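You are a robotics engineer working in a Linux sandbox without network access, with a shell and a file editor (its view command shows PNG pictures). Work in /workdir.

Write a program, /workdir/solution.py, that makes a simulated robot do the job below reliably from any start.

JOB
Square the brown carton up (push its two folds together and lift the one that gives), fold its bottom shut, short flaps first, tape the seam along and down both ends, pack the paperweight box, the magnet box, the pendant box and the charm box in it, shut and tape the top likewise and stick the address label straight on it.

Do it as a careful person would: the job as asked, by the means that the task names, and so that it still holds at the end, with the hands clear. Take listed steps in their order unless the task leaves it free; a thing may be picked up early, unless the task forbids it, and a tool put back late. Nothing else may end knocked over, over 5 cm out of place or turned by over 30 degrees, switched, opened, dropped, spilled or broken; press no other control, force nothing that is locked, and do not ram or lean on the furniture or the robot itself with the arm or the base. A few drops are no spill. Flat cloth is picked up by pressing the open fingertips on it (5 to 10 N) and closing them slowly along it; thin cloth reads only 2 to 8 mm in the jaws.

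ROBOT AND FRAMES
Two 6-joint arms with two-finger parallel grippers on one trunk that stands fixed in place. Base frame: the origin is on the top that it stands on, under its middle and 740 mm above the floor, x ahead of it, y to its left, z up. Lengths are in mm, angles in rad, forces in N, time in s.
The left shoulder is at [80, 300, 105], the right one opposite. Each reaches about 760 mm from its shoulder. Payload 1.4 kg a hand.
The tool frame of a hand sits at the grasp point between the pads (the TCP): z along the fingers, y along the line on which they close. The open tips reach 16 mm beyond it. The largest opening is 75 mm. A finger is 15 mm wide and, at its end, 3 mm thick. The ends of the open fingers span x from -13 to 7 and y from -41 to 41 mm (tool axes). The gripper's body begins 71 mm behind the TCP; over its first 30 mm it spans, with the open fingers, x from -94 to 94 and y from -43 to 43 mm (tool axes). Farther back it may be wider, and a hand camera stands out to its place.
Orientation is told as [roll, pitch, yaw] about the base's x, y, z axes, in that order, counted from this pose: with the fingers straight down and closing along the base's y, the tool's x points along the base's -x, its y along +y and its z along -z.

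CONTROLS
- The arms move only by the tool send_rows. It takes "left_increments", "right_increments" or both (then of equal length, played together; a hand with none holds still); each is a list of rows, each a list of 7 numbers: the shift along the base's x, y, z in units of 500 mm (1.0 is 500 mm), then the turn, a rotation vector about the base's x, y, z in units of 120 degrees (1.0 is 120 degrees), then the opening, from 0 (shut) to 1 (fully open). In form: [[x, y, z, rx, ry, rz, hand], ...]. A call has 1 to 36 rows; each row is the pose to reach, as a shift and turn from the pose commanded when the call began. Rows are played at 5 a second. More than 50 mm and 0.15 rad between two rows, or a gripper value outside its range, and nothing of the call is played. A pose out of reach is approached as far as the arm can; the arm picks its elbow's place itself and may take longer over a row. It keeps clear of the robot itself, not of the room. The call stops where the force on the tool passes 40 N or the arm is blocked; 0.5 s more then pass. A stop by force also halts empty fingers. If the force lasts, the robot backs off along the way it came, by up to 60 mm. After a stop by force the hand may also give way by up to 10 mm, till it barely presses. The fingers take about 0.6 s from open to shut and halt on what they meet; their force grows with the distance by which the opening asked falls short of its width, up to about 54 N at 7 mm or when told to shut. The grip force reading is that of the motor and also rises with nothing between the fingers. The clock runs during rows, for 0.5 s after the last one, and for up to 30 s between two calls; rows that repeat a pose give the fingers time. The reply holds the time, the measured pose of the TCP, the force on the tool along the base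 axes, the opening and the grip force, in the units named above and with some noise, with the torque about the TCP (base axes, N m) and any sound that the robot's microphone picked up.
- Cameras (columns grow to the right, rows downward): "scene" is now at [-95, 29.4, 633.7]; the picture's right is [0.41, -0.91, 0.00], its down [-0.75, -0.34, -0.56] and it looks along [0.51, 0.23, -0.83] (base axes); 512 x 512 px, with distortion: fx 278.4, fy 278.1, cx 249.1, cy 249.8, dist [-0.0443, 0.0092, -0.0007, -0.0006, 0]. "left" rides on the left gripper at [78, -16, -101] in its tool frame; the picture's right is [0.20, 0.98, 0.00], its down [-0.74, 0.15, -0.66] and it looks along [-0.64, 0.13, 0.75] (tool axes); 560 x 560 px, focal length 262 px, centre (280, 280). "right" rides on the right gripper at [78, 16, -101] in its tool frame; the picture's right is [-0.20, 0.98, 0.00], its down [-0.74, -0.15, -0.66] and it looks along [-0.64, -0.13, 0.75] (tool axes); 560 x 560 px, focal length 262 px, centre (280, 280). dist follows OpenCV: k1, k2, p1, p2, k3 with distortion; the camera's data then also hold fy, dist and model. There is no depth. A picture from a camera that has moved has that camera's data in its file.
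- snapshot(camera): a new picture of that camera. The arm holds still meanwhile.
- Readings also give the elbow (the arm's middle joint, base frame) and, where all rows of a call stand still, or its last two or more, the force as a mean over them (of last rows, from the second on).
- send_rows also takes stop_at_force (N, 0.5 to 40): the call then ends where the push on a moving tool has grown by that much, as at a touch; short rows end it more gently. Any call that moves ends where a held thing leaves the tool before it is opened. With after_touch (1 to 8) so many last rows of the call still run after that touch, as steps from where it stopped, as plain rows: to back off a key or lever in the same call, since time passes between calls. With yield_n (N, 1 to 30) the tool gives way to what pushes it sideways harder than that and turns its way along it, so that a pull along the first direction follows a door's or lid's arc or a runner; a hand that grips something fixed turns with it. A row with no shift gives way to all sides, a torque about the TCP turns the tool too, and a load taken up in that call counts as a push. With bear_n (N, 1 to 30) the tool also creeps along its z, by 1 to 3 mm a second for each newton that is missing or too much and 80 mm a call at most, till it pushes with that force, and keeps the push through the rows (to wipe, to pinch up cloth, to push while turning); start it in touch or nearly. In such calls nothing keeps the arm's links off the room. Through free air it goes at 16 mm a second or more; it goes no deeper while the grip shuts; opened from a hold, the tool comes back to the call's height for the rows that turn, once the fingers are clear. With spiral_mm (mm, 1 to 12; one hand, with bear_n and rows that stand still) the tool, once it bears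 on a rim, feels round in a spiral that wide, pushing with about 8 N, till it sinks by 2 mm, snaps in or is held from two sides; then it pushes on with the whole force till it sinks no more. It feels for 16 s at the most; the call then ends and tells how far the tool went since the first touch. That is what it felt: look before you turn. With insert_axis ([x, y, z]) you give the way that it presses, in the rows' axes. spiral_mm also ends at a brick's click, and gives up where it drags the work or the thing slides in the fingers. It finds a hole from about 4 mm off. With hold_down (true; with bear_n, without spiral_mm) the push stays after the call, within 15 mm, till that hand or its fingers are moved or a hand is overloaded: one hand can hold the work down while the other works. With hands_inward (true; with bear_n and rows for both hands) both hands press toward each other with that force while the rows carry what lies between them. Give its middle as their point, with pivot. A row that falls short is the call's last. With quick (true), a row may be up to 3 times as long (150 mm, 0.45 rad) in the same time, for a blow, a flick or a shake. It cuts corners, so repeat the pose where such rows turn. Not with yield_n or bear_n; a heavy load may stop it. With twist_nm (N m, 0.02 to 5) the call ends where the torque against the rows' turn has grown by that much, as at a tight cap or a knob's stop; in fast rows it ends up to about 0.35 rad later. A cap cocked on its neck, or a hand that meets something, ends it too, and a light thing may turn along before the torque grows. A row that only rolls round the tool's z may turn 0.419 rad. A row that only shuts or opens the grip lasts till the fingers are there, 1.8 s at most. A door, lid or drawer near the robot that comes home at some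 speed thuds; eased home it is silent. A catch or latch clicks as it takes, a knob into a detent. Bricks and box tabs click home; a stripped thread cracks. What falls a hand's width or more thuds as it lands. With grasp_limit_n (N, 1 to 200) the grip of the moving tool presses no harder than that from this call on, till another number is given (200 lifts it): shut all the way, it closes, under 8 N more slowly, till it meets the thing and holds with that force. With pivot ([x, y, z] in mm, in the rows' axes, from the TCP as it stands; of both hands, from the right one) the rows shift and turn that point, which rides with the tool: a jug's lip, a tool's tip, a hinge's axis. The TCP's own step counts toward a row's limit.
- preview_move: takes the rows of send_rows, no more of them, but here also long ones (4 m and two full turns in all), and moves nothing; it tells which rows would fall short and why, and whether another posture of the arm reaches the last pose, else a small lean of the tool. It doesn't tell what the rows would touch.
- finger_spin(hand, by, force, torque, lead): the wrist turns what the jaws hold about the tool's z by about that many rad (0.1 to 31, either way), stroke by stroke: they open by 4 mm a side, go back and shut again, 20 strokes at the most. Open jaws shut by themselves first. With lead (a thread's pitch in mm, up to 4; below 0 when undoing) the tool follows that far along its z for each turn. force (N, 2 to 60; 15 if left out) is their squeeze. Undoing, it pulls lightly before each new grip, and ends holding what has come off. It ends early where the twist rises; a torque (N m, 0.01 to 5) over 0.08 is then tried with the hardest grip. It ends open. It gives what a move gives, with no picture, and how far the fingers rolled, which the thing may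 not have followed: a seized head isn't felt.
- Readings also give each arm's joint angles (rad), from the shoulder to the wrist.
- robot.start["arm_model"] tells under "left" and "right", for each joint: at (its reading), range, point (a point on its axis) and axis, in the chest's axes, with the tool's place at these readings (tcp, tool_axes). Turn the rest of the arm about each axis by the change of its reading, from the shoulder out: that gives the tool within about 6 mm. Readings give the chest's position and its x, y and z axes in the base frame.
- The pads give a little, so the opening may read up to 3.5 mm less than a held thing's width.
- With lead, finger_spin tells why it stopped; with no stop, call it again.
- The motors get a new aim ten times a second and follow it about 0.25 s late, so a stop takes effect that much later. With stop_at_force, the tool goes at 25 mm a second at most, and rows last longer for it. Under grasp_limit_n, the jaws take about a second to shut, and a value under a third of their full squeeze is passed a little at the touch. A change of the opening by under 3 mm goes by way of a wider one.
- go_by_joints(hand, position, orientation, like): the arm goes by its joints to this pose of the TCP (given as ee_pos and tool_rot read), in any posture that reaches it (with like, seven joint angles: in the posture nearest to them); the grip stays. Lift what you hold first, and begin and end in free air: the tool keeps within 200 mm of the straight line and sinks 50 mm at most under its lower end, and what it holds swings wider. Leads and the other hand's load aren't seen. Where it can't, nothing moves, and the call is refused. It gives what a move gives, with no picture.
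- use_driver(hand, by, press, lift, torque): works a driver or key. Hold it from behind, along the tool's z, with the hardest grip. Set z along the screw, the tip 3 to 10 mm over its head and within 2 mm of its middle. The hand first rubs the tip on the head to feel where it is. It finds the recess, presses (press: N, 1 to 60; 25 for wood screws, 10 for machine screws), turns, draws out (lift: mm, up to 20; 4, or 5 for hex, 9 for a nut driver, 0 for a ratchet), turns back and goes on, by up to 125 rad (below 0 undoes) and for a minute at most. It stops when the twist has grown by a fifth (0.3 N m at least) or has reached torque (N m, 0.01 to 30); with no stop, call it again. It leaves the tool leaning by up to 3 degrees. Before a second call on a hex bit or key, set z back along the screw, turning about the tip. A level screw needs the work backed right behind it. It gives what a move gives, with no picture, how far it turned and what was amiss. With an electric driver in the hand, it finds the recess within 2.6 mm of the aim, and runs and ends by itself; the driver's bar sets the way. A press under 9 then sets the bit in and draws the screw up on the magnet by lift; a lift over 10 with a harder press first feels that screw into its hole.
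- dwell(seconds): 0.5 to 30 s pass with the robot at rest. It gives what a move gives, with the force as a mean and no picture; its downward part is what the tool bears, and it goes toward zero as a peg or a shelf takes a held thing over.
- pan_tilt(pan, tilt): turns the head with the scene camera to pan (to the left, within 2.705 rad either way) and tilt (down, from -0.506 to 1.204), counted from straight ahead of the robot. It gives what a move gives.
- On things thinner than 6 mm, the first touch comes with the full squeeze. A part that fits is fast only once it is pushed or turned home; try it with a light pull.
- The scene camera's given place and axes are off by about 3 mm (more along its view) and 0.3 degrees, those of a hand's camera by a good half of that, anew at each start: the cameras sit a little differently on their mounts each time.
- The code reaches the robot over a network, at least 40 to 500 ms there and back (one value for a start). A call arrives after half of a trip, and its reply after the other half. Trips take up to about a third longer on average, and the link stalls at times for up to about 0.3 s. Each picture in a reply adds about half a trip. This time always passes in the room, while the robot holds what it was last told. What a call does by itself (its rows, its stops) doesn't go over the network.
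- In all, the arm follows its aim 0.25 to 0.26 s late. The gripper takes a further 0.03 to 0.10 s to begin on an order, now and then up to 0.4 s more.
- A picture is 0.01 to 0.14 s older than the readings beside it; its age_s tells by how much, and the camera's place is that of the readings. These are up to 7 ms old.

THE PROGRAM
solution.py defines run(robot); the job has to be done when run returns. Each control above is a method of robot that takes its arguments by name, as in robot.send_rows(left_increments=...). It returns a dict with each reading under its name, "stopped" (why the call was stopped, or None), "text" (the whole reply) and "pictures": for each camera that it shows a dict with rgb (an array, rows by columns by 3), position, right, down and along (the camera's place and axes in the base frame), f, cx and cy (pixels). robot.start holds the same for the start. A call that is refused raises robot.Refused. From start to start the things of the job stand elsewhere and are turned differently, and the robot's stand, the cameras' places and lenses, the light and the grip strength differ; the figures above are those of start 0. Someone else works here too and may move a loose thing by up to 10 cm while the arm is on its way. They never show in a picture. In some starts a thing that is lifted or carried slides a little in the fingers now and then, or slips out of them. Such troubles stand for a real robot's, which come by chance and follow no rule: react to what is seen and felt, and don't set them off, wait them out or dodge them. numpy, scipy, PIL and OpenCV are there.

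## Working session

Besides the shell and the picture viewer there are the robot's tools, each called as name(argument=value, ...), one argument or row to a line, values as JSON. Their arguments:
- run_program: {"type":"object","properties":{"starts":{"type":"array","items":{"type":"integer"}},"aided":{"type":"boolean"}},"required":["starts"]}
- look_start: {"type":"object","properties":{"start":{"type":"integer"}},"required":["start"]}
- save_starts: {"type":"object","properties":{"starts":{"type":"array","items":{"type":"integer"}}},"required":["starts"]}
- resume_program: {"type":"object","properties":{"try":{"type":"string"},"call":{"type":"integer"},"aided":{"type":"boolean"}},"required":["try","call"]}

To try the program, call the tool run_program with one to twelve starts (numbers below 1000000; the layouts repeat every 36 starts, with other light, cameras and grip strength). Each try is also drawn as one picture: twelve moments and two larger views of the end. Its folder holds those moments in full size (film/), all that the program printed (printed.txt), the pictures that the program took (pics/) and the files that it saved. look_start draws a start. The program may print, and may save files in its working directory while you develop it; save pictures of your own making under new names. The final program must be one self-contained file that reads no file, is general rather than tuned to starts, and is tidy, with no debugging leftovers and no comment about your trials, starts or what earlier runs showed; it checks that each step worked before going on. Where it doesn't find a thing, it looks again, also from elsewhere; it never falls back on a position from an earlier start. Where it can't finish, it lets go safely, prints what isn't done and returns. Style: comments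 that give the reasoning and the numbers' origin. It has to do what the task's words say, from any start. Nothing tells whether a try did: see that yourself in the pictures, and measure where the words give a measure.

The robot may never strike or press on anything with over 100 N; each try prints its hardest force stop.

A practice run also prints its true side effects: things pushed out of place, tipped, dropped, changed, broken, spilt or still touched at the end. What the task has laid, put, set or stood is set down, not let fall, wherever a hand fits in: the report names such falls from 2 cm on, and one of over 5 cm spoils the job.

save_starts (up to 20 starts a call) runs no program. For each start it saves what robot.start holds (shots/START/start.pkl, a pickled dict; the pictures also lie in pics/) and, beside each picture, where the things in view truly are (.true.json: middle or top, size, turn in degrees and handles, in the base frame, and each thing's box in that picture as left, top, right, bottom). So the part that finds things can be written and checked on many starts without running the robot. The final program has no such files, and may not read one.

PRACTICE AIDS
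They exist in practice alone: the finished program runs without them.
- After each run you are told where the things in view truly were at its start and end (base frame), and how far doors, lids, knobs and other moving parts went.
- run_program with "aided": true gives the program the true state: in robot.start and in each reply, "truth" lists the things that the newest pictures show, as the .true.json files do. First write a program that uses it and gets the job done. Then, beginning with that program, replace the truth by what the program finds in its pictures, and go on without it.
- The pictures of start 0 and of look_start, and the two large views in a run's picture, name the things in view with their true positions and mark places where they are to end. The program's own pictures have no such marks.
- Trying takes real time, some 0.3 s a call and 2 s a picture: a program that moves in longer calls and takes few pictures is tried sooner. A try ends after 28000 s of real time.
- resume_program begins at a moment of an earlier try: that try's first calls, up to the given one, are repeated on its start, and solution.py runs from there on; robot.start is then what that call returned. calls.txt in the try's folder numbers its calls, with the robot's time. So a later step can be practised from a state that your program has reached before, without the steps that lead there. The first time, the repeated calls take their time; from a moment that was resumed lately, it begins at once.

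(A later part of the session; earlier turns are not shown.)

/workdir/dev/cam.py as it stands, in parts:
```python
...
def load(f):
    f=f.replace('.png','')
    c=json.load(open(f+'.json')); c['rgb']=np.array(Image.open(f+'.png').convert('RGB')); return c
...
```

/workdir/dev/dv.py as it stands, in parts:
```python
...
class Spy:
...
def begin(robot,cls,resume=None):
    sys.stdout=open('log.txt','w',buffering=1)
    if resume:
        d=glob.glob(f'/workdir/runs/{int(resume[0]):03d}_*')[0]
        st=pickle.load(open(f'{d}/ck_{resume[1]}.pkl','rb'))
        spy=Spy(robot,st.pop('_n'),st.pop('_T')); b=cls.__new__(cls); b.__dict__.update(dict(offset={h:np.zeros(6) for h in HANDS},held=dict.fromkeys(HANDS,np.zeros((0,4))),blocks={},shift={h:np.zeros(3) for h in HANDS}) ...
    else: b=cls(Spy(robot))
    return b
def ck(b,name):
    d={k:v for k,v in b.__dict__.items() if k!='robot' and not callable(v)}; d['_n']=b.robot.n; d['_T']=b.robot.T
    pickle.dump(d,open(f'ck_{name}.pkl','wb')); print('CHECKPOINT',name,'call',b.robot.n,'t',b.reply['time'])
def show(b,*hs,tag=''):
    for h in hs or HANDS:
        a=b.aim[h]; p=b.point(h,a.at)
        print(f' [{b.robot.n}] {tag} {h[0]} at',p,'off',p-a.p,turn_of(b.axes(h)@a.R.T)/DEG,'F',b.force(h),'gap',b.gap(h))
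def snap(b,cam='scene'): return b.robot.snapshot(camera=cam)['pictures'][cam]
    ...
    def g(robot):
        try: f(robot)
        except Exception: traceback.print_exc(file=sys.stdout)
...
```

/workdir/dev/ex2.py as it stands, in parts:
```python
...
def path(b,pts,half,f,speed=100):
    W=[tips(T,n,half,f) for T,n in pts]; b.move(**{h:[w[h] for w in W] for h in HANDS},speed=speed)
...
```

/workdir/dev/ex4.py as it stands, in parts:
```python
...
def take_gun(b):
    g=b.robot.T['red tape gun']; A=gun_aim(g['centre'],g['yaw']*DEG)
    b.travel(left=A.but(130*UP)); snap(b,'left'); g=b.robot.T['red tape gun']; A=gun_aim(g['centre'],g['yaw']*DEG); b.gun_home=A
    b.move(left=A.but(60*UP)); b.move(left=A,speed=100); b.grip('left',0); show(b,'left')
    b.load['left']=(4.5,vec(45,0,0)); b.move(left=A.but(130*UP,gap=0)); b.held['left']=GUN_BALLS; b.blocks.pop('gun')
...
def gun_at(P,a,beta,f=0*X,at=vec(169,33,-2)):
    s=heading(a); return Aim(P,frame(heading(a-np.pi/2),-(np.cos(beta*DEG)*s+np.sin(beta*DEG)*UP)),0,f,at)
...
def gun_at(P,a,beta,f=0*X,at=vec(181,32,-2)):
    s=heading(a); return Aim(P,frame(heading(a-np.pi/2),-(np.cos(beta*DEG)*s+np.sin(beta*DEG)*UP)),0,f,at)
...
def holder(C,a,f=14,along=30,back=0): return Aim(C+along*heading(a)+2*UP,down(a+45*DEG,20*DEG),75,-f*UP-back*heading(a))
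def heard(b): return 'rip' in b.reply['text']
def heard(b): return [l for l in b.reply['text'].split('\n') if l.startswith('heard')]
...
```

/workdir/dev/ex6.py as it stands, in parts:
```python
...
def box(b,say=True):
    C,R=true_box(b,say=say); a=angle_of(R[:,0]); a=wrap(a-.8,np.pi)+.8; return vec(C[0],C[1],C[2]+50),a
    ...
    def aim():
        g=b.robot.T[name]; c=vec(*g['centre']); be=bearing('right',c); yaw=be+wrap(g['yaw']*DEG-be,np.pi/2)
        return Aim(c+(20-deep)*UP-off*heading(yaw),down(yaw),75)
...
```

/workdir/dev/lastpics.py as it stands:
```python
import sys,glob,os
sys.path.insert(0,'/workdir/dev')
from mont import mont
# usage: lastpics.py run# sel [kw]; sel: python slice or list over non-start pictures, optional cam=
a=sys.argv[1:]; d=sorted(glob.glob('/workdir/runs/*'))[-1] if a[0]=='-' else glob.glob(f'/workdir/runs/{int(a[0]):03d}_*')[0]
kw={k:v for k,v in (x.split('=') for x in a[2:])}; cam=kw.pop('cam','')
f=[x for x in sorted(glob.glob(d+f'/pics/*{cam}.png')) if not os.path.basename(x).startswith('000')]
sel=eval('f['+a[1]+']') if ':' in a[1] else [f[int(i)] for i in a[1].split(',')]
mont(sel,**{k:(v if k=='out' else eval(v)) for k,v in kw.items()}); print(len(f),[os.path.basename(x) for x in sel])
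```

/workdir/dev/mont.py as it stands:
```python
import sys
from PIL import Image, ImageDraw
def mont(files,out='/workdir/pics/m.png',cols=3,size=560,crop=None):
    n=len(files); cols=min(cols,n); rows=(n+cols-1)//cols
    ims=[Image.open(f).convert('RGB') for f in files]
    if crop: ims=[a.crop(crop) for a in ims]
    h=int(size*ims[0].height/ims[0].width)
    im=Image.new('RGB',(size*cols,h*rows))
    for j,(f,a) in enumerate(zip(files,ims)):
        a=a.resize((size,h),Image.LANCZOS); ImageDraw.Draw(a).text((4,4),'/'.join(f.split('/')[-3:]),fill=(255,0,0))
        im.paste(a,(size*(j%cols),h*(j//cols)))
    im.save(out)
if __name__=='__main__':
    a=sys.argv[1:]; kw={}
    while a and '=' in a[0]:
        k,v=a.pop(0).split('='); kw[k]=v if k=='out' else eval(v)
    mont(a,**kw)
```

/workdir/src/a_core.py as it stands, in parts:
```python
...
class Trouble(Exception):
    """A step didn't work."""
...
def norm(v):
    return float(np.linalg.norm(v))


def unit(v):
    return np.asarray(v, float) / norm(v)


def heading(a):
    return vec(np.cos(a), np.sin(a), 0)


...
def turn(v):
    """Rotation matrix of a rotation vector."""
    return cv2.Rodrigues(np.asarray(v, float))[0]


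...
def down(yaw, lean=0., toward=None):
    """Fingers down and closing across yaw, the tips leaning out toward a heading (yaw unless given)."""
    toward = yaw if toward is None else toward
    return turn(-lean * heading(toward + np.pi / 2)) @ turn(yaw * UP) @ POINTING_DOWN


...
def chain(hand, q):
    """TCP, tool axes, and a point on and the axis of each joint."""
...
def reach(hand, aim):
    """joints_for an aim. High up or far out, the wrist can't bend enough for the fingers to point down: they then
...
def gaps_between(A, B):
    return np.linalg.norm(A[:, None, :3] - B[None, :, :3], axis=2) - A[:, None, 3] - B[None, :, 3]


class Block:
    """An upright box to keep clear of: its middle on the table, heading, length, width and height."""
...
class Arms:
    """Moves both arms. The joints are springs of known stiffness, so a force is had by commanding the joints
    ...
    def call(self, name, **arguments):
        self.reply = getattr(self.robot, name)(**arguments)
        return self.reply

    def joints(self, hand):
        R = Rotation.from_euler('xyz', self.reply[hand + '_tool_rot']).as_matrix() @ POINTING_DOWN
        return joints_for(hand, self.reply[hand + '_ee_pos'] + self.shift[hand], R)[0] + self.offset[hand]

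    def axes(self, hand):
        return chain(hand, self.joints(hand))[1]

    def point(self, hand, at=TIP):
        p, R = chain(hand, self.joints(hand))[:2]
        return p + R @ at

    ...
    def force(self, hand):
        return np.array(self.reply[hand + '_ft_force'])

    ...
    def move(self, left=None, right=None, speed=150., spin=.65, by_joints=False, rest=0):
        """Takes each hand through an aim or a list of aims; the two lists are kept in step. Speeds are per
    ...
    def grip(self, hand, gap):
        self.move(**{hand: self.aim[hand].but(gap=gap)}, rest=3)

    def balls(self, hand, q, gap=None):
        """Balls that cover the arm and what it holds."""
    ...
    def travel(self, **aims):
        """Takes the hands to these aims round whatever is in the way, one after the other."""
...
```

```bash
cd /workdir && cat > dev/ex7.py <<'EOF'
from ex6 import *
def gun_in_hand(b):
    """truth: roller in the tool frame"""
    snap(b,'left'); g=b.robot.T['red tape gun']; p,R=chain('left',b.joints('left'))[:2]
    c=(vec(*g['centre'])-p)@R; h=(vec(*g['handles'][0])-p)@R; print('   gun in tool',c.round(),h.round(),g['tilt'],len(g['handles']))
    d=unit(c-h); x=turn(-10.1*DEG*-1*UP)@d
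    x=turn(10.1*DEG*UP)@d; y=unit(np.cross(x,UP)); P=c+141*x-50*y; print('   roller',P.round(),'nose',(x*100).round()); return P
def tape(b,at):
    C,a=box(b); e,n=heading(a),heading(a+np.pi/2); C=C+2.5*UP; M=np.column_stack([e,n,UP]); b.blocks['carton']=Block(C,a,207,147,C[2]+50)
    G=lambda x,z,beta,f=0*X:gun_at(C+x*e+z*UP,a,beta,f,at)
    def now(): return ((b.point('left',at)-C)@M).round()
    def say(t): print('  ',t,now(),heard(b),b.force('left'))
    H=holder(C,a); b.travel(right=H.but(75*UP,push=0*X)); b.move(right=H,speed=60); box(b); show(b,'right'); b.blocks['carton']=Block(C,a,207,147,C[2])
    b.travel(left=G(-150,40,95)); b.move(left=G(-135,-55,100)); say('before'); gun_in_hand(b)
    b.move(left=G(-116,-55,100,6*e),right=holder(C,a,back=2.5),speed=50,rest=2); say('wall'); xw=now()[0]
    b.move(left=G(xw,-8,100,6*e),speed=40); say('up'); box(b)
    b.move(left=G(xw,-8,100),right=H); b.move(left=[G(xw-2,24,100),G(xw+18,24,100),G(xw+19,13,100,-7*UP)],speed=50); say('top'); zt=now()[2]
    b.move(left=G(xw+55,zt,95,-7*UP),speed=40); say('on'); box(b)
    b.move(right=[H.but(30*UP,push=0*X),H.but(70*UP-130*n,push=0*X)])
    b.move(left=[G(-30,zt,70,-7*UP),G(48,zt,55,-8*UP)],speed=60); say('along'); box(b)
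    H=Aim(C-55*e-25*n,down(a+75*DEG,30*DEG),30,-12*UP)
    b.move(right=[H.but(50*UP-100*n,push=0*X),H.but(30*UP,push=0*X)],by_joints=True); b.move(right=H,speed=60); show(b,'right')
    b.move(left=G(95,zt,50,-8*UP),speed=50); say('end'); box(b)
    b.move(left=[G(95,zt+10,50),G(130,zt+8,45),G(130,-12,35),G(130,-32,33)],speed=60); say('round'); z=now()[2]
    b.move(left=G(114,z,30,-7*e),right=H.but(push=-15*UP+3*e),speed=50,rest=2); say('press'); x=now()[0]
    b.move(left=G(x,-88,28,-7*e),speed=40); say('down'); z=now()[2]
    for be in (42,48,54,60):
        b.move(left=G(x,z,be,-7*e),speed=40); say(be)
        if 'snap' in str(heard(b)): break
    H=H.but(push=-12*UP)
    b.move(left=G(x,z,45),right=H); b.move(left=[G(x+25,z,45),G(x+25,50,60)]); say('off')
    b.move(right=[H.but(30*UP,push=0*X),H.but(70*UP-130*n,push=0*X)]); box(b); gun_in_hand(b)
def gun_back(b):
    A=b.gun_home; b.travel(left=A.but(130*UP,gap=0)); b.move(left=A.but(gap=0),speed=80); b.load['left']=None; b.held['left']=np.zeros((0,4)); b.grip('left',60); b.move(left=A.but(110*UP))
    snap(b,'left'); g=b.robot.T['red tape gun']; b.blocks['gun']=Block(g['centre'],g['yaw']*DEG,310,125,60)
EOF
cat > solution.py <<'EOF'
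import sys; sys.path.insert(0,'/workdir/dev')
from ex7 import *
@guard
def run(robot):
    b=begin(robot,Arms,(72,'longs')); T=b.robot.T
    b.move(left=b.aim['left'].but(50*UP+40*Y)); print(T['red tape gun']); take_gun(b); gun_in_hand(b); b.call('dwell',seconds=3); at=gun_in_hand(b); ck(b,'gun')
    if norm(at-vec(181,32,0))>30: at=vec(185,34,5)
    tape(b,at); ck(b,'cut'); gun_back(b); ck(b,'taped')
EOF
python3 dev/mock.py "box=(303,-46,52,16)" 2>&1 | tail -3; grep -n "gun" /tmp/mock/log.txt | head -4
```

```text
CHECKPOINT cut call 387 t 567.6999999999999
CHECKPOINT taped call 392 t 577.9

1:{'name': 'red tape gun', 'centre': [217.0, 494.0, 29.0], 'size': [307.0, 125.0, 58.0], 'yaw': -178.0, 'tilt': 0, 'foot_top_z': [0.0, 58.0], 'handles': [[310.0, 514.0, 29.0]]}
3:   gun in tool [ 34. -23. 135.] [-59.  -6. 137.] 0 1
5:   gun in tool [ 34. -23. 135.] [-59.  -6. 137.] 0 1
7:CHECKPOINT gun call 361 t 505.49999999999994
```

resume_program(
  try="072_start13",
  call=351,
  aided=true,
)

```text
start 13: the program ran to its end; ended at 546 s after 27 calls; force stops 0; side effects: order carton on the floor; order paperweight on the floor; order pendant on the floor; order gun is still touched; picture: runs/073_start13/film.png
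truly, at the start (base frame, mm): brown carton middle [247.0, -187.0, 2.0], turned 98.0 degrees; paperweight box middle [182.0, -502.0, 28.0], turned -129.0 degrees; brown carton inside top [292.0, -181.0, 74.0], turned 98.0 degrees; magnet box middle [115.0, -576.0, 28.0], turned -137.0 degrees; pendant box middle [257.0, -568.0, 28.0], turned -134.0 degrees; charm box middle [190.0, -643.0, 28.0], turned -126.0 degrees; address label middle [277.0, 312.0, 75.0], turned 121.0 degrees; brown carton left bottom flap middle [333.0, -205.0, 8.0], turned to 0.0 degrees (shut 90.0, open 0.0); label feeder middle [254.0, 299.0, 38.0], turned 121.0 degrees; brown carton front bottom flap middle [333.0, -175.0, 2.0], turned to 0.0 degrees (shut 90.0, open 0.0); brown carton left wall middle [252.0, -217.0, 8.0], turned to 2.0 degrees (shut 90.0, open 0.0); brown carton left top flap middle [170.0, -229.0, 8.0], turned to 0.0 degrees (shut 90.0, open 0.0); brown carton front top flap middle [162.0, -199.0, 2.0], turned to 0.0 degrees (shut 90.0, open 0.0); red tape gun middle [208.0, 115.0, 29.0], turned -175.0 degrees; brown carton back bottom flap middle [313.0, -37.0, 11.0], turned to 0.0 degrees (shut 90.0, open 0.0); brown carton back wall middle [228.0, -49.0, 11.0], turned to 178.0 degrees (shut 90.0, open 0.0)
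truly, at the end (base frame, mm): address label middle [277.0, 312.0, 75.0], turned 121.0 degrees; red tape gun middle [387.0, -23.0, 164.0], turned -169.0 degrees; label feeder middle [254.0, 299.0, 38.0], turned 121.0 degrees
truly, parts that move: brown carton left bottom flap turns from 90 (shut) to 0 (open) degrees: 0 at the start, 0 to 89.8 on the way, 89.7 at the end; brown carton front bottom flap turns from 90 (shut) to 0 (open) degrees: 0 at the start, 0 to 90.2 on the way, 90 at the end; brown carton left wall turns from 90 (shut) to 0 (open) degrees: 2 at the start, 2 to 88.4 on the way, 88.4 at the end; brown carton left top flap turns from 90 (shut) to 0 (open) degrees: 0 at the start, 0 to 163.1 on the way, 88.1 at the end; brown carton front top flap turns from 90 (shut) to 0 (open) degrees: 0 at the start, 0 to 88.3 on the way, 51.7 at the end; brown carton back bottom flap turns from 90 (shut) to 0 (open) degrees: 0 at the start, 0 to 0 on the way, 0 at the end; brown carton back wall turns from 90 (shut) to 0 (open) degrees: 178 at the start, 91.6 to 178 on the way, 91.6 at the end; brown carton back top flap turns from 90 (shut) to 0 (open) degrees: 0.1 at the start, 0.1 to 90.2 on the way, 37.4 at the end
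```

```bash
cd /workdir && cat runs/073*/log.txt | cut -c1-170 | sed 's/ez \[[^]]*\] th//; s/[flrb]b=90//g'
```

```text
{'name': 'red tape gun', 'centre': [217.0, 494.0, 29.0], 'size': [307.0, 125.0, 58.0], 'yaw': -178.0, 'tilt': 0, 'foot_top_z': [0.0, 58.0], 'handles': [[310.0, 514.0, 29.
 [357]  l at [257.9 515.2  17. ] off [1.5 1.8 5. ] [ 0.4 -0.7  0.1] F [1.  0.8 2.3] gap 21.8
   gun in tool [ 41. -19.   4.] [-52.  -1.   5.] 1 1
   roller [183.  30.   3.] nose [100.  -1.  -1.]
   gun in tool [ 41. -19.   5.] [-52.  -2.   6.] 2 1
   roller [183.  30.   3.] nose [100.  -1.  -1.]
CHECKPOINT gun call 361 t 510.1
   BOX [303. -46.  52.] ex [-96. -27.   0.]  88 bt=50 ft=44  lt=88  rt=88
   BOX [298. -41.  52.] ex [-97. -22.  -0.]  88 bt=74  ft=87 lt=90  rt=89
 [365]  r at [324.1 -55.6 105.2] off [ -7.9 -17.6  -1.7] [-3.9  1.3 -0.3] F [ 0.5  0.3 16.3] gap 74.3
   before [-134.   -1.  -49.] [] [ 0.9  0.1 -1.5]
   gun in tool [ 49. -14.   7.] [-45.  -0.   5.] 91 1
   roller [188.  40.  10.] nose [100.   3.   2.]
   wall [-121.   -6.  -49.] [] [-8.  -5.1 -2.8]
   up [-121.    0.  -17.] [] [-3.7  0.7 -8.7]
   BOX [298. -41.  52.] ex [-97. -22.  -0.]  88 bt=74  ft=88 lt=90  rt=90
   top [-123.   39.  -42.] [] [-2.1 -0.7 -3.1]
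   on [-121.   34.  -85.] [] [-6.2  0.1  2.1]
   BOX [298. -41.  52.] ex [-97. -22.  -0.]  88 bt=76  ft=88 lt=90  rt=90
  >> 377 heard: thud, thud, thud
   along [ 47.  17. -83.] ['heard: thud, thud, thud'] [-3.9  0.5 -4.2]
Traceback (most recent call last):
  File "/workdir/dev/dv.py", line 44, in g
    try: f(robot)
         ~^^^^^^^
  File "solution.py", line 8, in run
    tape(b,at); ck(b,'cut'); gun_back(b); ck(b,'taped')
    ~~~~^^^^^^
  File "/workdir/dev/ex7.py", line 20, in tape
    b.move(left=[G(-30,zt,70,-7*UP),G(48,zt,55,-8*UP)],speed=60); say('along'); box(b)
                                                                                ~~~^^^
  File "/workdir/dev/ex6.py", line 3, in box
    C,R=true_box(b,say=say); a=angle_of(R[:,0]); a=wrap(a-.8,np.pi)+.8; return vec(C[0],C[1],C[2]+50),a
        ~~~~~~~~^^^^^^^^^^^
  File "/workdir/dev/ex2.py", line 6, in true_box
    th=[T[k]['now'] if k!='back wall' else 180-T[k]['now'] for k in('left wall','right wall','back wall') if k in T][0]*DEG
       ~~~~~~~~~~~~~~~~~~~~~~~~~~~~~~~~~~~~~~~~~~~~~~~~~~~~~~~~~~~~~~~~~~~~~~~~~~~~~~~~~~~~~~~~~~~~~~~~~~~~~~~~~~~~~^^^
IndexError: list index out of range
```

View /workdir/runs/073_start13/film.png

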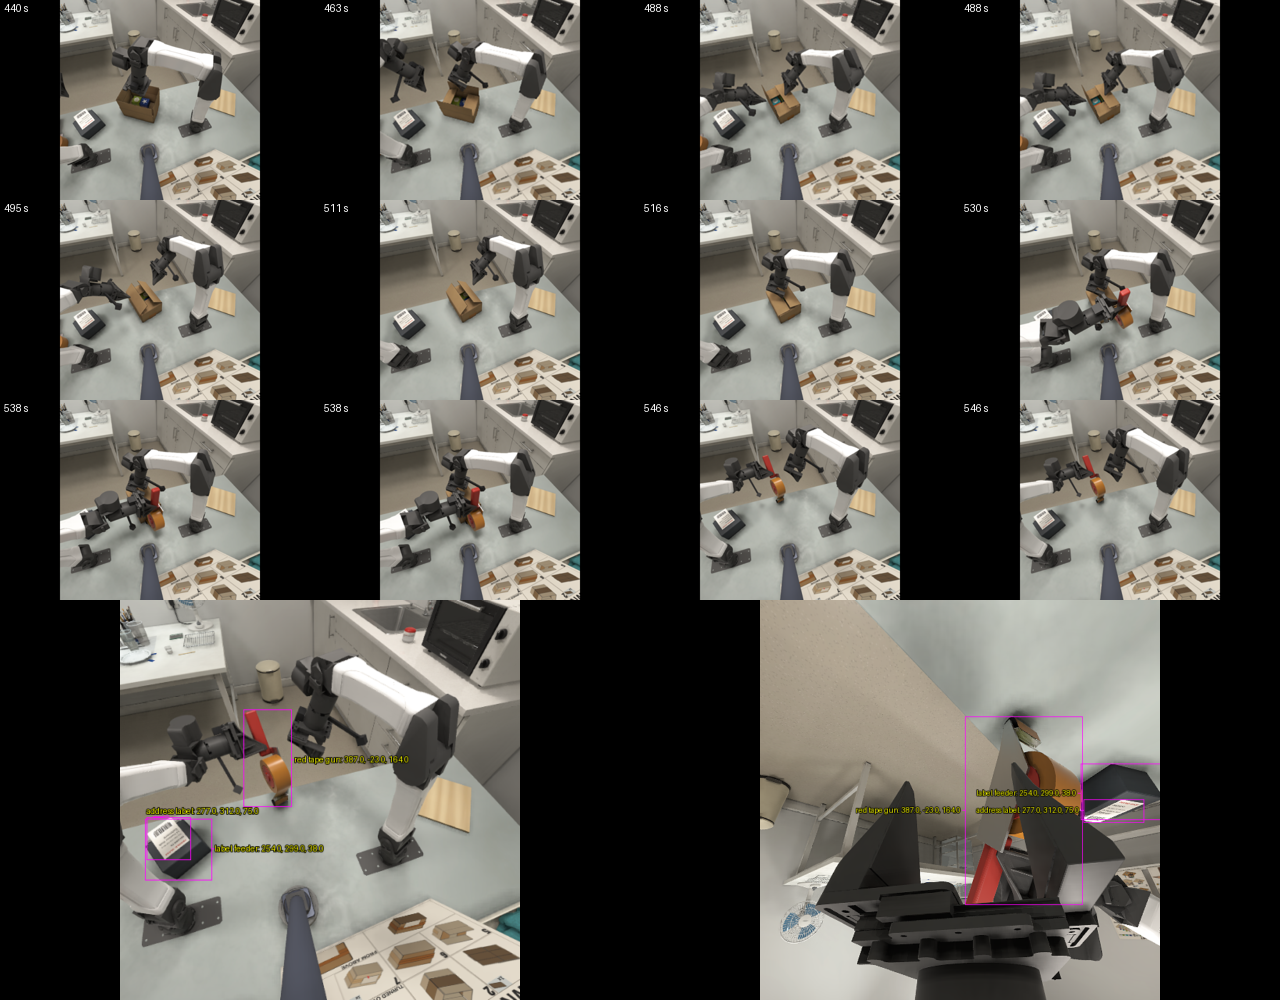

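```bash
cd /workdir
ls runs/056*/pics | tail -8; python3 dev/lastpics.py 56 -2: size=600 cols=2 cam=scene 'crop=(150,120,370,340)'
```

```text
221_scene.json
221_scene.png
222_left.json
222_left.png
224_scene.json
224_scene.png
225_left.json
225_left.png
10 ['221_scene.png', '224_scene.png']
```

View /workdir/pics/m.png

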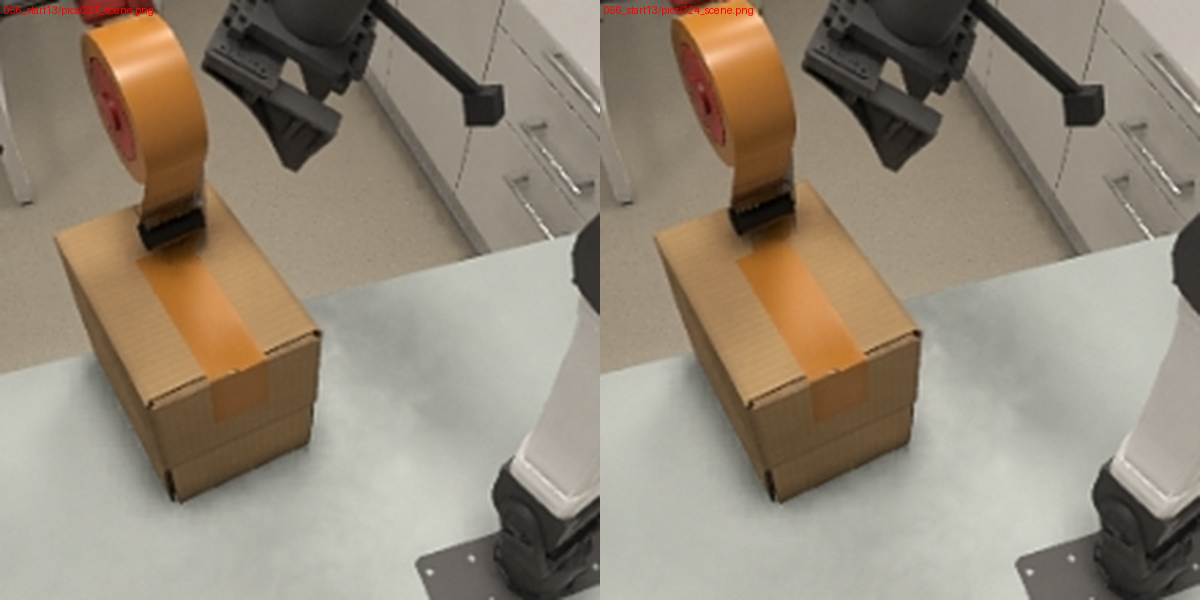

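```bash
cd /workdir && cat >> dev/ex7.py <<'EOF'
def settle(b,h,aim,times=1,axes=np.eye(3)):
    for _ in range(times): b.move(**{h:b.aim[h].but(axes@(aim.p-b.point(h,aim.at)))},speed=80)
def holder(C,a,f=16,along=40,gap=40,back=0,lean=10): return Aim(C+along*heading(a),down(a+35*DEG,lean*DEG),gap,-f*UP-back*heading(a))
def tape(b,at):
    C,a=box(b); C=C+2.5*UP; b.blocks['carton']=Block(C,a,207,147,C[2]+50); H=holder(C,a)
    A=H.but(62*UP,push=0*X,gap=75); b.travel(right=A); settle(b,'right',A)
    b.move(right=[H.but(40*UP,push=-3*UP,gap=75),H.but(20*UP,push=-8*UP,gap=48),H],speed=60); show(b,'right')
    H=H.but(p=b.point('right')); C,a=box(b); C=C+2.5*UP; e,n=heading(a),heading(a+np.pi/2); M=np.column_stack([e,n,UP]); H=b.aim['right']
    b.blocks['carton']=Block(C,a,207,147,C[2])
    G=lambda x,z,beta,f=0*X:gun_at(C+x*e+z*UP,a,beta,f,at)
    def now(): return ((b.point('left',at)-C)@M).round()
    def say(t): print('  ',t,now(),heard(b),b.force('left'))
    b.travel(left=G(-150,40,95)); b.move(left=G(-140,-55,100)); say('before'); at=gun_in_hand(b)
    b.move(left=G(-116,-55,100,6*e),right=H.but(push=H.push-2.5*e),speed=50,rest=2); say('wall'); xw=now()[0]; gun_in_hand(b)
    b.move(left=G(xw,-8,100,6*e),speed=40); say('up')
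    for z in range(4,45,8):
        b.move(left=G(xw,z,100,4.5*e+2*UP)); say(z)
        if now()[0]>xw+22: break
    else: raise Trouble('not on top')
    x,_,z=now(); b.move(left=G(x+5,min(z,15),100,e-7*UP),right=H,speed=50); say('top'); zt=now()[2]
    if zt<0: raise Trouble('off')
    b.move(left=G(xw+60,zt,92,e-8*UP),speed=40); say('on'); box(b); gun_in_hand(b)
    b.move(right=[H.but(30*UP,push=0*X),H.but(70*UP-130*n,push=0*X)])
    b.move(left=[G(-30,zt,70,e-8*UP),G(48,zt,55,e-8*UP)],speed=60); say('along'); box(b); gun_in_hand(b)
    H=Aim(C-55*e-25*n,down(a+75*DEG,30*DEG),30,-12*UP)
    b.move(right=[H.but(50*UP-100*n,push=0*X),H.but(30*UP,push=0*X)],by_joints=True); b.move(right=H,speed=60); show(b,'right')
    b.move(left=G(95,zt,50,-8*UP),speed=50); say('end'); box(b)
    b.move(left=[G(95,zt+10,50),G(130,zt+8,45),G(130,-12,35),G(130,-32,33)],speed=60); say('round'); z=now()[2]
    if z>-15: raise Trouble('not round')
    b.move(left=G(114,z,30,-7*e),right=H.but(push=-15*UP+3*e),speed=50,rest=2); say('press'); x=now()[0]; gun_in_hand(b)
    b.move(left=G(x,-85,28,-7*e),speed=40); say('down'); z=now()[2]
    for be in (42,48,54,60):
        b.move(left=G(x,z,be,-7*e),speed=40); say(be)
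        if 'snap' in str(heard(b)): break
    H=H.but(push=-12*UP)
    b.move(left=G(x,z,45),right=H); b.move(left=[G(x+25,z,45),G(x+25,50,60)]); say('off')
    b.move(right=[H.but(30*UP,push=0*X),H.but(70*UP-130*n,push=0*X)]); box(b); gun_in_hand(b)
EOF
cat > solution.py <<'EOF'
import sys; sys.path.insert(0,'/workdir/dev')
from ex7 import *
@guard
def run(robot):
    b=begin(robot,Arms,(73,'gun')); T=b.robot.T
    tape(b,vec(185,34,5)); ck(b,'cut'); gun_back(b); ck(b,'taped')
EOF
python3 dev/mock.py "box=(303,-46,52,16)" 2>&1 | tail -3
```

```text
    raise Trouble(f'the {hand} hand cannot reach {aim.p.round()} {q.round(2)}')
dv.Trouble: the left hand cannot reach [191. -78.  50.] [-1.4  1.4  0.2 -0.1 -0.1  0.2]
```

resume_program(
  try="073_start13",
  call=361,
  aided=true,
)

```text
start 13: the program ran to its end; ended at 589 s after 42 calls; force stops 0; side effects: none; picture: runs/074_start13/film.png
truly, at the start (base frame, mm): brown carton middle [247.0, -187.0, 2.0], turned 98.0 degrees; paperweight box middle [182.0, -502.0, 28.0], turned -129.0 degrees; brown carton inside top [292.0, -181.0, 74.0], turned 98.0 degrees; magnet box middle [115.0, -576.0, 28.0], turned -137.0 degrees; pendant box middle [257.0, -568.0, 28.0], turned -134.0 degrees; charm box middle [190.0, -643.0, 28.0], turned -126.0 degrees; address label middle [277.0, 312.0, 75.0], turned 121.0 degrees; brown carton left bottom flap middle [333.0, -205.0, 8.0], turned to 0.0 degrees (shut 90.0, open 0.0); label feeder middle [254.0, 299.0, 38.0], turned 121.0 degrees; brown carton front bottom flap middle [333.0, -175.0, 2.0], turned to 0.0 degrees (shut 90.0, open 0.0); brown carton left wall middle [252.0, -217.0, 8.0], turned to 2.0 degrees (shut 90.0, open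 0.0); brown carton left top flap middle [170.0, -229.0, 8.0], turned to 0.0 degrees (shut 90.0, open 0.0); brown carton front top flap middle [162.0, -199.0, 2.0], turned to 0.0 degrees (shut 90.0, open 0.0); red tape gun middle [208.0, 115.0, 29.0], turned -175.0 degrees; brown carton back bottom flap middle [313.0, -37.0, 11.0], turned to 0.0 degrees (shut 90.0, open 0.0); brown carton back wall middle [228.0, -49.0, 11.0], turned to 178.0 degrees (shut 90.0, open 0.0)
truly, at the end (base frame, mm): brown carton middle [281.0, 23.0, 52.0], turned 16.0 degrees; address label middle [277.0, 312.0, 75.0], turned 121.0 degrees; red tape gun middle [207.0, 498.0, 29.0], turned -178.0 degrees; brown carton back top flap middle [315.0, -80.0, 103.0], turned to 90.3 degrees (shut 90.0, open 0.0); brown carton back wall middle [325.0, -115.0, 52.0], turned to 91.7 degrees (shut 90.0, open 0.0); brown carton left top flap middle [239.0, -63.0, 99.0], turned to 90.0 degrees (shut 90.0, open 0.0); brown carton left wall middle [205.0, -74.0, 52.0], turned to 88.3 degrees (shut 90.0, open 0.0); brown carton front top flap middle [291.0, -12.0, 103.0], turned to 90.2 degrees (shut 90.0, open 0.0); brown carton back bottom flap middle [315.0, -80.0, 2.0], turned to 90.0 degrees (shut 90.0, open 0.0); label feeder middle [254.0, 299.0, 38.0], turned 121.0 degrees; goods board middle [186.0, -572.0, 4.0], turned -132.0 degrees
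truly, parts that move: brown carton left bottom flap turns from 90 (shut) to 0 (open) degrees: 0 at the start, 0 to 0 on the way, 0 at the end; brown carton front bottom flap turns from 90 (shut) to 0 (open) degrees: 0 at the start, 0 to 0 on the way, 0 at the end; brown carton left wall turns from 90 (shut) to 0 (open) degrees: 2 at the start, 2 to 88.4 on the way, 88.3 at the end; brown carton left top flap turns from 90 (shut) to 0 (open) degrees: 0 at the start, 0 to 90.2 on the way, 90 at the end; brown carton front top flap turns from 90 (shut) to 0 (open) degrees: 0 at the start, 0 to 90.3 on the way, 90.2 at the end; brown carton back bottom flap turns from 90 (shut) to 0 (open) degrees: 0 at the start, 0 to 90 on the way, 90 at the end; brown carton back wall turns from 90 (shut) to 0 (open) degrees: 178 at the start, 91.6 to 178 on the way, 91.7 at the end; brown carton back top flap turns from 90 (shut) to 0 (open) degrees: 49.9 at the start, 49.9 to 90.3 on the way, 90.3 at the end
```

```bash
cd /workdir && cat runs/074*/log.txt | cut -c1-170 | sed 's/ez \[[^]]*\] th//; s/[flrb]b=90//g' | grep -v "gun in tool"
```

```text
   BOX [303. -46.  52.] ex [-96. -27.  -0.]  88 bt=50 ft=44 lt=88 rt=88
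 [365]  r at [339.9 -38.2  99.8] off [-1.9 -2.8 -5. ] [-0.8  1.   0.1] F [ 2.3  1.6 15.2] gap 39.7
   BOX [303. -46.  52.] ex [-96. -28.  -0.]  88 bt=90 ft=90 lt=90 rt=90
   before [-139.   -0.  -49.] [] [ 0.5  0.  -1.3]
   roller [189.  39.   1.] nose [100.   2.  -2.]
  >> 371 heard: rip
   wall [-109.   -0.  -51.] ['heard: rip'] [-6.1 -2.1 -5. ]
   roller [188.  30.  -1.] nose [100.   0.  -3.]
  >> 373 heard: rip
   up [-107.   -0.  -13.] ['heard: rip'] [-7.5 -1.  -7.9]
   4 [-79.  -3.  23.] [] [-3.2  1.8 -8.4]
  >> 375 the right forearm leant on something, up to 7 N | heard: rip
   top [-84.  -4.  10.] ['heard: rip'] [-4.   1.8 -0.2]
  >> 376 the right forearm leant on something, up to 7 N | heard: rip, rip
   on [-47.   3.   8.] ['heard: rip, rip'] [-3.1  3.   0.8]
   BOX [303. -46.  52.] ex [-96. -27.  -0.]  88 bt=90 ft=90 lt=90 rt=90
   roller [185.  34.   5.] nose [100.   1.  -1.]
  >> 380 heard: rip, rip, rip
   along [57.  1.  2.] ['heard: rip, rip, rip'] [-5.4  0.8  0.3]
   BOX [303. -46.  52.] ex [-96. -27.  -0.]  88 bt=90 ft=90 lt=90 rt=90
   roller [183.  31.   7.] nose [100.   2.  -1.]
 [384]  r at [246.5 -99.6 103.1] off [-10.4 -14.1  -1.7] [-3.3  1.8 -0.3] F [-2.2 -2.9 14. ] gap 29.6
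  >> 385 heard: rip
   end [94.  3.  1.] ['heard: rip'] [-4.9  0.6  0.2]
   BOX [303. -46.  52.] ex [-96. -27.  -0.]  88 bt=90 ft=90 lt=90 rt=90
   round [134.  -4. -24.] [] [-4.   0.7 -3.2]
  >> 388 heard: rip
   press [111.   2. -21.] ['heard: rip'] [ 8.6  1.8 -2.5]
   roller [179.  32.   7.] nose [100.   1.  -1.]
  >> 390 heard: rip, snap, rip
   down [110.  -1. -76.] ['heard: rip, snap, rip'] [ 5.3  1.6 -1.6]
   42 [110.   2. -81.] [] [ 8.9  2.4 -4.4]
   48 [110.   2. -77.] [] [ 8.7  2.  -3.8]
  >> 393 heard: snap
   54 [113.   0. -69.] ['heard: snap'] [12.3  2.7 -1.2]
   off [140.   0.  43.] [] [ 1.8 -0.8 -5.1]
   BOX [303. -46.  52.] ex [-96. -27.  -0.]  88 bt=90 ft=90 lt=90 rt=90
   roller [182.  32.   6.] nose [100.   1.  -1.]
CHECKPOINT cut call 398 t 578.3
CHECKPOINT taped call 403 t 588.8
```

```bash
cd /workdir && ls runs/074*/pics | grep scene.png | tr '\n' ' '; python3 dev/lastpics.py 74 -6,-5,-4,-2 size=512 cols=2 cam=scene 'crop=(100,30,450,380)'; grep -c leant runs/*/log.txt | grep -v ":0"
```

```text
429_scene.png 433_scene.png 444_scene.png 448_scene.png 453_scene.png 464_scene.png 6 ['429_scene.png', '433_scene.png', '444_scene.png', '453_scene.png']
runs/014_start13/log.txt:1
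runs/018_start13/log.txt:2
runs/022_start13/log.txt:1
runs/040_start13/log.txt:3
runs/061_start13/log.txt:2
runs/074_start13/log.txt:2
```

View /workdir/pics/m.png

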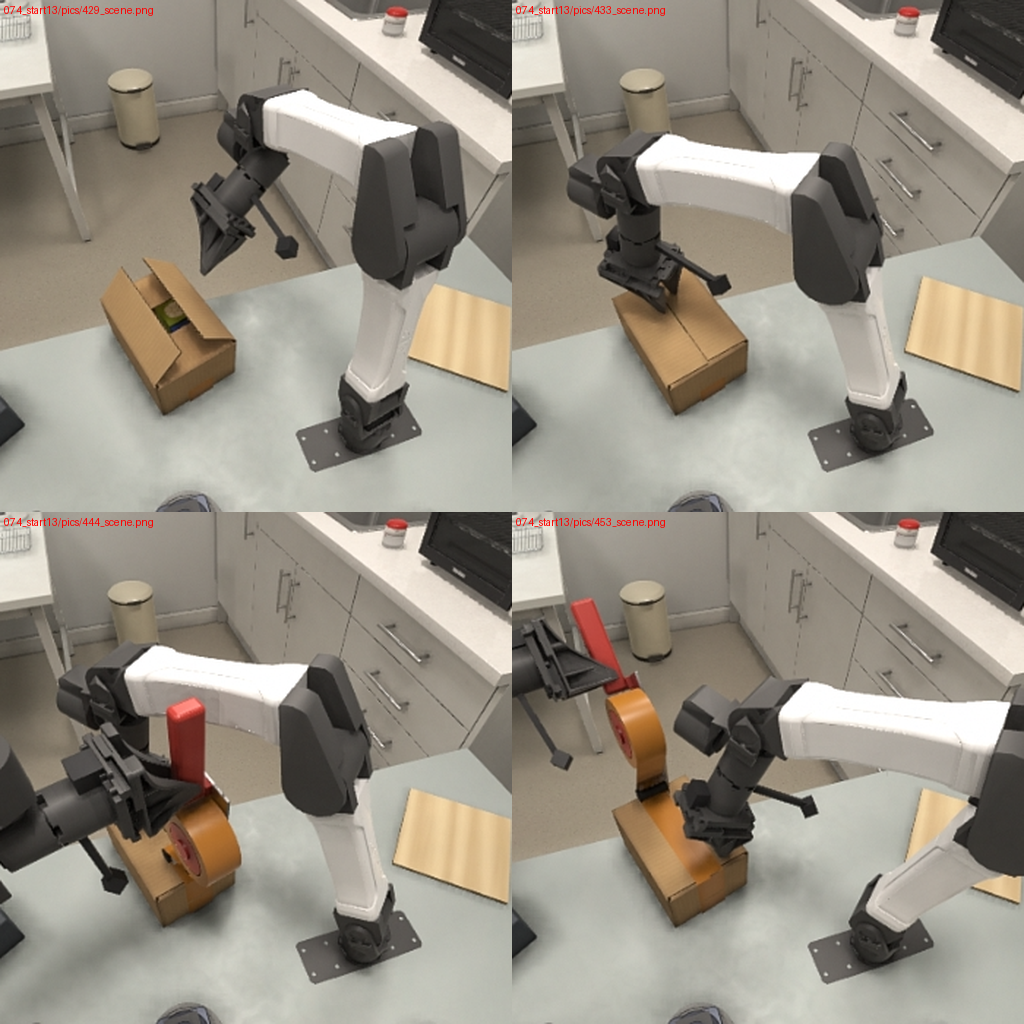

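```bash
cd /workdir && cat > dev/f9.py <<'EOF'
import sys; sys.path.insert(0,'/workdir/dev')
from ex7 import *
b=Arms.__new__(Arms); b.held={'left':GUN_BALLS,'right':np.zeros((0,4))}
def gapof(L,R):
    ql,ml=reach('left',L); qr,mr=reach('right',R); A=b.balls('left',ql,20); B=b.balls('right',qr,R.gap); G=gaps_between(A,B); i,j=np.unravel_index(G.argmin(),G.shape)
    return f'{G.min():.0f} L{i}/{len(A)} R{j}/{len(B)} m {ml:.2f} {mr:.2f} mast {gaps_between(A,MAST_BALLS).min():.0f}'
for top in (104,174):
  C=vec(303,-46,top); a=16*DEG; e=heading(a)
  for along,yaw,lean in ((40,35,10),(60,35,20),(60,50,20),(60,50,30),(70,25,20)):
    H=Aim(C+along*e,down(a+yaw*DEG,lean*DEG),40)
    print(top,along,yaw,lean,[gapof(gun_at(C+x*e+12*UP,a,be,at=vec(185,34,5)),H) for x,be in((-84,100),(-47,92),(-60,105))])
EOF
python3 dev/f9.py
```

```text
104 40 35 10 ['40 L2/53 R20/37 m 0.76 0.30 mast 99', '5 L2/53 R20/37 m 0.80 0.30 mast 143', '27 L2/53 R20/37 m 0.73 0.30 mast 110']
104 60 35 20 ['46 L12/53 R20/37 m 0.76 0.53 mast 99', '20 L1/53 R20/37 m 0.80 0.53 mast 143', '36 L12/53 R20/37 m 0.73 0.53 mast 110']
104 60 50 20 ['58 L15/53 R27/37 m 0.76 0.49 mast 99', '28 L14/53 R25/37 m 0.80 0.49 mast 143', '59 L15/53 R27/37 m 0.73 0.49 mast 110']
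104 60 50 30 ['67 L15/53 R26/37 m 0.76 0.74 mast 99', '38 L14/53 R24/37 m 0.80 0.74 mast 143', '63 L12/53 R20/37 m 0.73 0.74 mast 110']
104 70 25 20 ['36 L12/53 R20/37 m 0.76 0.52 mast 99', '5 L1/53 R20/37 m 0.80 0.52 mast 143', '24 L12/53 R20/37 m 0.73 0.52 mast 110']
174 40 35 10 ['37 L2/53 R20/37 m 1.06 0.10 mast 121', '7 L2/53 R20/37 m 1.10 0.10 mast 170', '25 L2/53 R20/37 m 1.02 0.10 mast 134']
174 60 35 20 ['46 L12/53 R20/37 m 1.06 0.23 mast 121', '20 L1/53 R20/37 m 1.10 0.23 mast 170', '36 L12/53 R20/37 m 1.02 0.23 mast 134']
174 60 50 20 ['57 L13/53 R27/37 m 1.06 0.19 mast 121', '28 L14/53 R25/37 m 1.10 0.19 mast 170', '55 L14/53 R27/37 m 1.02 0.19 mast 134']
174 60 50 30 ['64 L14/53 R26/37 m 1.06 0.45 mast 121', '39 L14/53 R24/37 m 1.10 0.45 mast 170', '62 L14/53 R26/37 m 1.02 0.45 mast 134']
174 70 25 20 ['36 L12/53 R20/37 m 1.06 0.21 mast 121', '5 L1/53 R20/37 m 1.10 0.21 mast 170', '24 L12/53 R20/37 m 1.02 0.21 mast 134']
```

```bash
cd /workdir
cat >> dev/ex7.py <<'EOF'
def eye(h,target,yaw,dist,lean=0,gap=75):
    """aim whose hand camera looks at target from dist"""
    s=1 if h=='left' else -1; R=down(yaw,lean); return Aim(vec(*target)-dist*R@unit(vec(-.64+.1,s*.13,.75+.1)),R,gap,at=vec(78,-16*s,-101))
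EOF
cat > solution.py <<'EOF'
import sys; sys.path.insert(0,'/workdir/dev')
from ex7 import *
@guard
def run(robot):
    b=begin(robot,Arms,(74,'taped')); T=b.robot.T
    C,a=box(b); e=heading(a); print(T['address label'],T['label feeder'])
    b.travel(right=eye('right',C+103*e-25*UP,145*DEG,230,30*DEG)); snap(b,'right')
    L=vec(*T['address label']['centre'])
    b.travel(left=eye('left',L+vec(40,25,0),105*DEG,200,45*DEG)); snap(b,'left')
    b.travel(left=eye('left',L,20*DEG,190,0*DEG)); snap(b,'left'); snap(b)
EOF
python3 dev/mock.py "box=(303,-46,52,16)" 2>&1 | tail -3
```

```text
    raise Trouble(f'the {hand} hand cannot reach {aim.p.round()} {q.round(2)}')
dv.Trouble: the right hand cannot reach [ 551. -158.  183.] [ 0.4  0.7  0.9  1.4 -0.4 -2.2]
```

```bash
cd /workdir && sed -i "s/b.travel(right=eye('right',C+103\*e-25\*UP,145\*DEG,230,30\*DEG)); snap(b,'right')/b.travel(left=eye('left',C+103*e-25*UP,-125*DEG,200,20*DEG)); snap(b,'left')/" solution.py && python3 dev/mock.py "box=(303,-46,52,16)" 2>&1 | tail -3
```

```text
    raise Trouble(f'the {hand} hand cannot reach {aim.p.round()} {q.round(2)}')
dv.Trouble: the left hand cannot reach [392. 157. 118.] [-0.3  0.3  1.7  1.4 -0.6 -2.3]
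```

resume_program(
  try="074_start13",
  call=403,
  aided=true,
)

```text
start 13: the program ran to its end; ended at 594 s after 3 calls; force stops 0; side effects: none; picture: runs/075_start13/film.png
truly, at the start (base frame, mm): brown carton middle [247.0, -187.0, 2.0], turned 98.0 degrees; paperweight box middle [182.0, -502.0, 28.0], turned -129.0 degrees; brown carton inside top [292.0, -181.0, 74.0], turned 98.0 degrees; magnet box middle [115.0, -576.0, 28.0], turned -137.0 degrees; pendant box middle [257.0, -568.0, 28.0], turned -134.0 degrees; charm box middle [190.0, -643.0, 28.0], turned -126.0 degrees; address label middle [277.0, 312.0, 75.0], turned 121.0 degrees; brown carton left bottom flap middle [333.0, -205.0, 8.0], turned to 0.0 degrees (shut 90.0, open 0.0); label feeder middle [254.0, 299.0, 38.0], turned 121.0 degrees; brown carton front bottom flap middle [333.0, -175.0, 2.0], turned to 0.0 degrees (shut 90.0, open 0.0); brown carton left wall middle [252.0, -217.0, 8.0], turned to 2.0 degrees (shut 90.0, open 0.0); brown carton left top flap middle [170.0, -229.0, 8.0], turned to 0.0 degrees (shut 90.0, open 0.0); brown carton front top flap middle [162.0, -199.0, 2.0], turned to 0.0 degrees (shut 90.0, open 0.0); red tape gun middle [208.0, 115.0, 29.0], turned -175.0 degrees; brown carton back bottom flap middle [313.0, -37.0, 11.0], turned to 0.0 degrees (shut 90.0, open 0.0); brown carton back wall middle [228.0, -49.0, 11.0], turned to 178.0 degrees (shut 90.0, open 0.0)
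truly, at the end (base frame, mm): brown carton middle [281.0, 23.0, 52.0], turned 16.0 degrees; address label middle [277.0, 312.0, 75.0], turned 121.0 degrees; brown carton right top flap middle [367.0, -29.0, 99.0], turned to 90.0 degrees (shut 90.0, open 0.0); brown carton right wall middle [401.0, -18.0, 52.0], turned to 88.3 degrees (shut 90.0, open 0.0); brown carton front top flap middle [291.0, -12.0, 103.0], turned to 90.2 degrees (shut 90.0, open 0.0); brown carton back top flap middle [315.0, -80.0, 103.0], turned to 90.3 degrees (shut 90.0, open 0.0); brown carton back wall middle [325.0, -115.0, 52.0], turned to 91.7 degrees (shut 90.0, open 0.0); brown carton left top flap middle [239.0, -63.0, 99.0], turned to 90.0 degrees (shut 90.0, open 0.0); brown carton back bottom flap middle [315.0, -80.0, 2.0], turned to 90.0 degrees (shut 90.0, open 0.0); brown carton left wall middle [205.0, -74.0, 52.0], turned to 88.3 degrees (shut 90.0, open 0.0); label feeder middle [254.0, 299.0, 38.0], turned 121.0 degrees; goods board middle [186.0, -572.0, 4.0], turned -132.0 degrees
truly, parts that move: brown carton left bottom flap turns from 90 (shut) to 0 (open) degrees: 0 at the start, 0 to 0 on the way, 0 at the end; brown carton front bottom flap turns from 90 (shut) to 0 (open) degrees: 0 at the start, 0 to 0 on the way, 0 at the end; brown carton left wall turns from 90 (shut) to 0 (open) degrees: 2 at the start, 2 to 88.4 on the way, 88.3 at the end; brown carton left top flap turns from 90 (shut) to 0 (open) degrees: 0 at the start, 0 to 90.2 on the way, 90 at the end; brown carton front top flap turns from 90 (shut) to 0 (open) degrees: 0 at the start, 0 to 90.3 on the way, 90.2 at the end; brown carton back bottom flap turns from 90 (shut) to 0 (open) degrees: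 0 at the start, 0 to 90 on the way, 90 at the end; brown carton back wall turns from 90 (shut) to 0 (open) degrees: 178 at the start, 91.6 to 178 on the way, 91.7 at the end; brown carton back top flap turns from 90 (shut) to 0 (open) degrees: 49.9 at the start, 49.9 to 90.3 on the way, 90.3 at the end
```

```bash
cd /workdir && cat runs/075*/log.txt | cut -c1-400; python3 dev/lastpics.py 75 -4: size=560 cols=2
```

```text
   BOX [303. -46.  52.] ex [-96. -27.  -0.] ez [ -0.  -0. 100.] th 88 bt=90 ft=90 lt=90 rt=90
{'name': 'address label', 'centre': [277.0, 312.0, 75.0], 'size': [76.0, 114.0, 0.0], 'yaw': 121.0, 'tilt': 0, 'foot_top_z': [75.0, 76.0]} {'name': 'label feeder', 'centre': [254.0, 299.0, 38.0], 'size': [120.0, 118.0, 75.0], 'yaw': 121.0, 'tilt': 0, 'foot_top_z': [0.0, 75.0]}
Traceback (most recent call last):
  File "/workdir/src/a_core.py", line 355, in travel
    detour = self.route(order[0], aims[order[0]])
  File "/workdir/src/a_core.py", line 323, in route
    start, end, fixed = self.sent[hand], self.command(hand, aim), self.fixed_balls(hand)
                                         ~~~~~~~~~~~~^^^^^^^^^^^
  File "/workdir/src/a_core.py", line 218, in command
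    raise Trouble(f'the {hand} hand cannot reach {aim.p.round()} {q.round(2)}')
dv.Trouble: the left hand cannot reach [392. 157. 118.] [-0.3  0.3  1.7  1.4 -0.6 -2.3]

During handling of the above exception, another exception occurred:

Traceback (most recent call last):
  File "/workdir/dev/dv.py", line 44, in g
    try: f(robot)
         ~^^^^^^^
  File "solution.py", line 9, in run
    b.travel(left=eye('left',L+vec(40,25,0),105*DEG,200,45*DEG)); snap(b,'left')
    ~~~~~~~~^^^^^^^^^^^^^^^^^^^^^^^^^^^^^^^^^^^^^^^^^^^^^^^^^^^^
  File "/workdir/src/a_core.py", line 358, in travel
    detour = self.route(order[0], aims[order[0]])
  File "/workdir/src/a_core.py", line 323, in route
    start, end, fixed = self.sent[hand], self.command(hand, aim), self.fixed_balls(hand)
                                         ~~~~~~~~~~~~^^^^^^^^^^^
  File "/workdir/src/a_core.py", line 218, in command
    raise Trouble(f'the {hand} hand cannot reach {aim.p.round()} {q.round(2)}')
dv.Trouble: the left hand cannot reach [392. 157. 118.] [-0.3  0.3  1.7  1.4 -0.6 -2.3]
3 ['474_left.png', '475_scene.png', '477_left.png']
```

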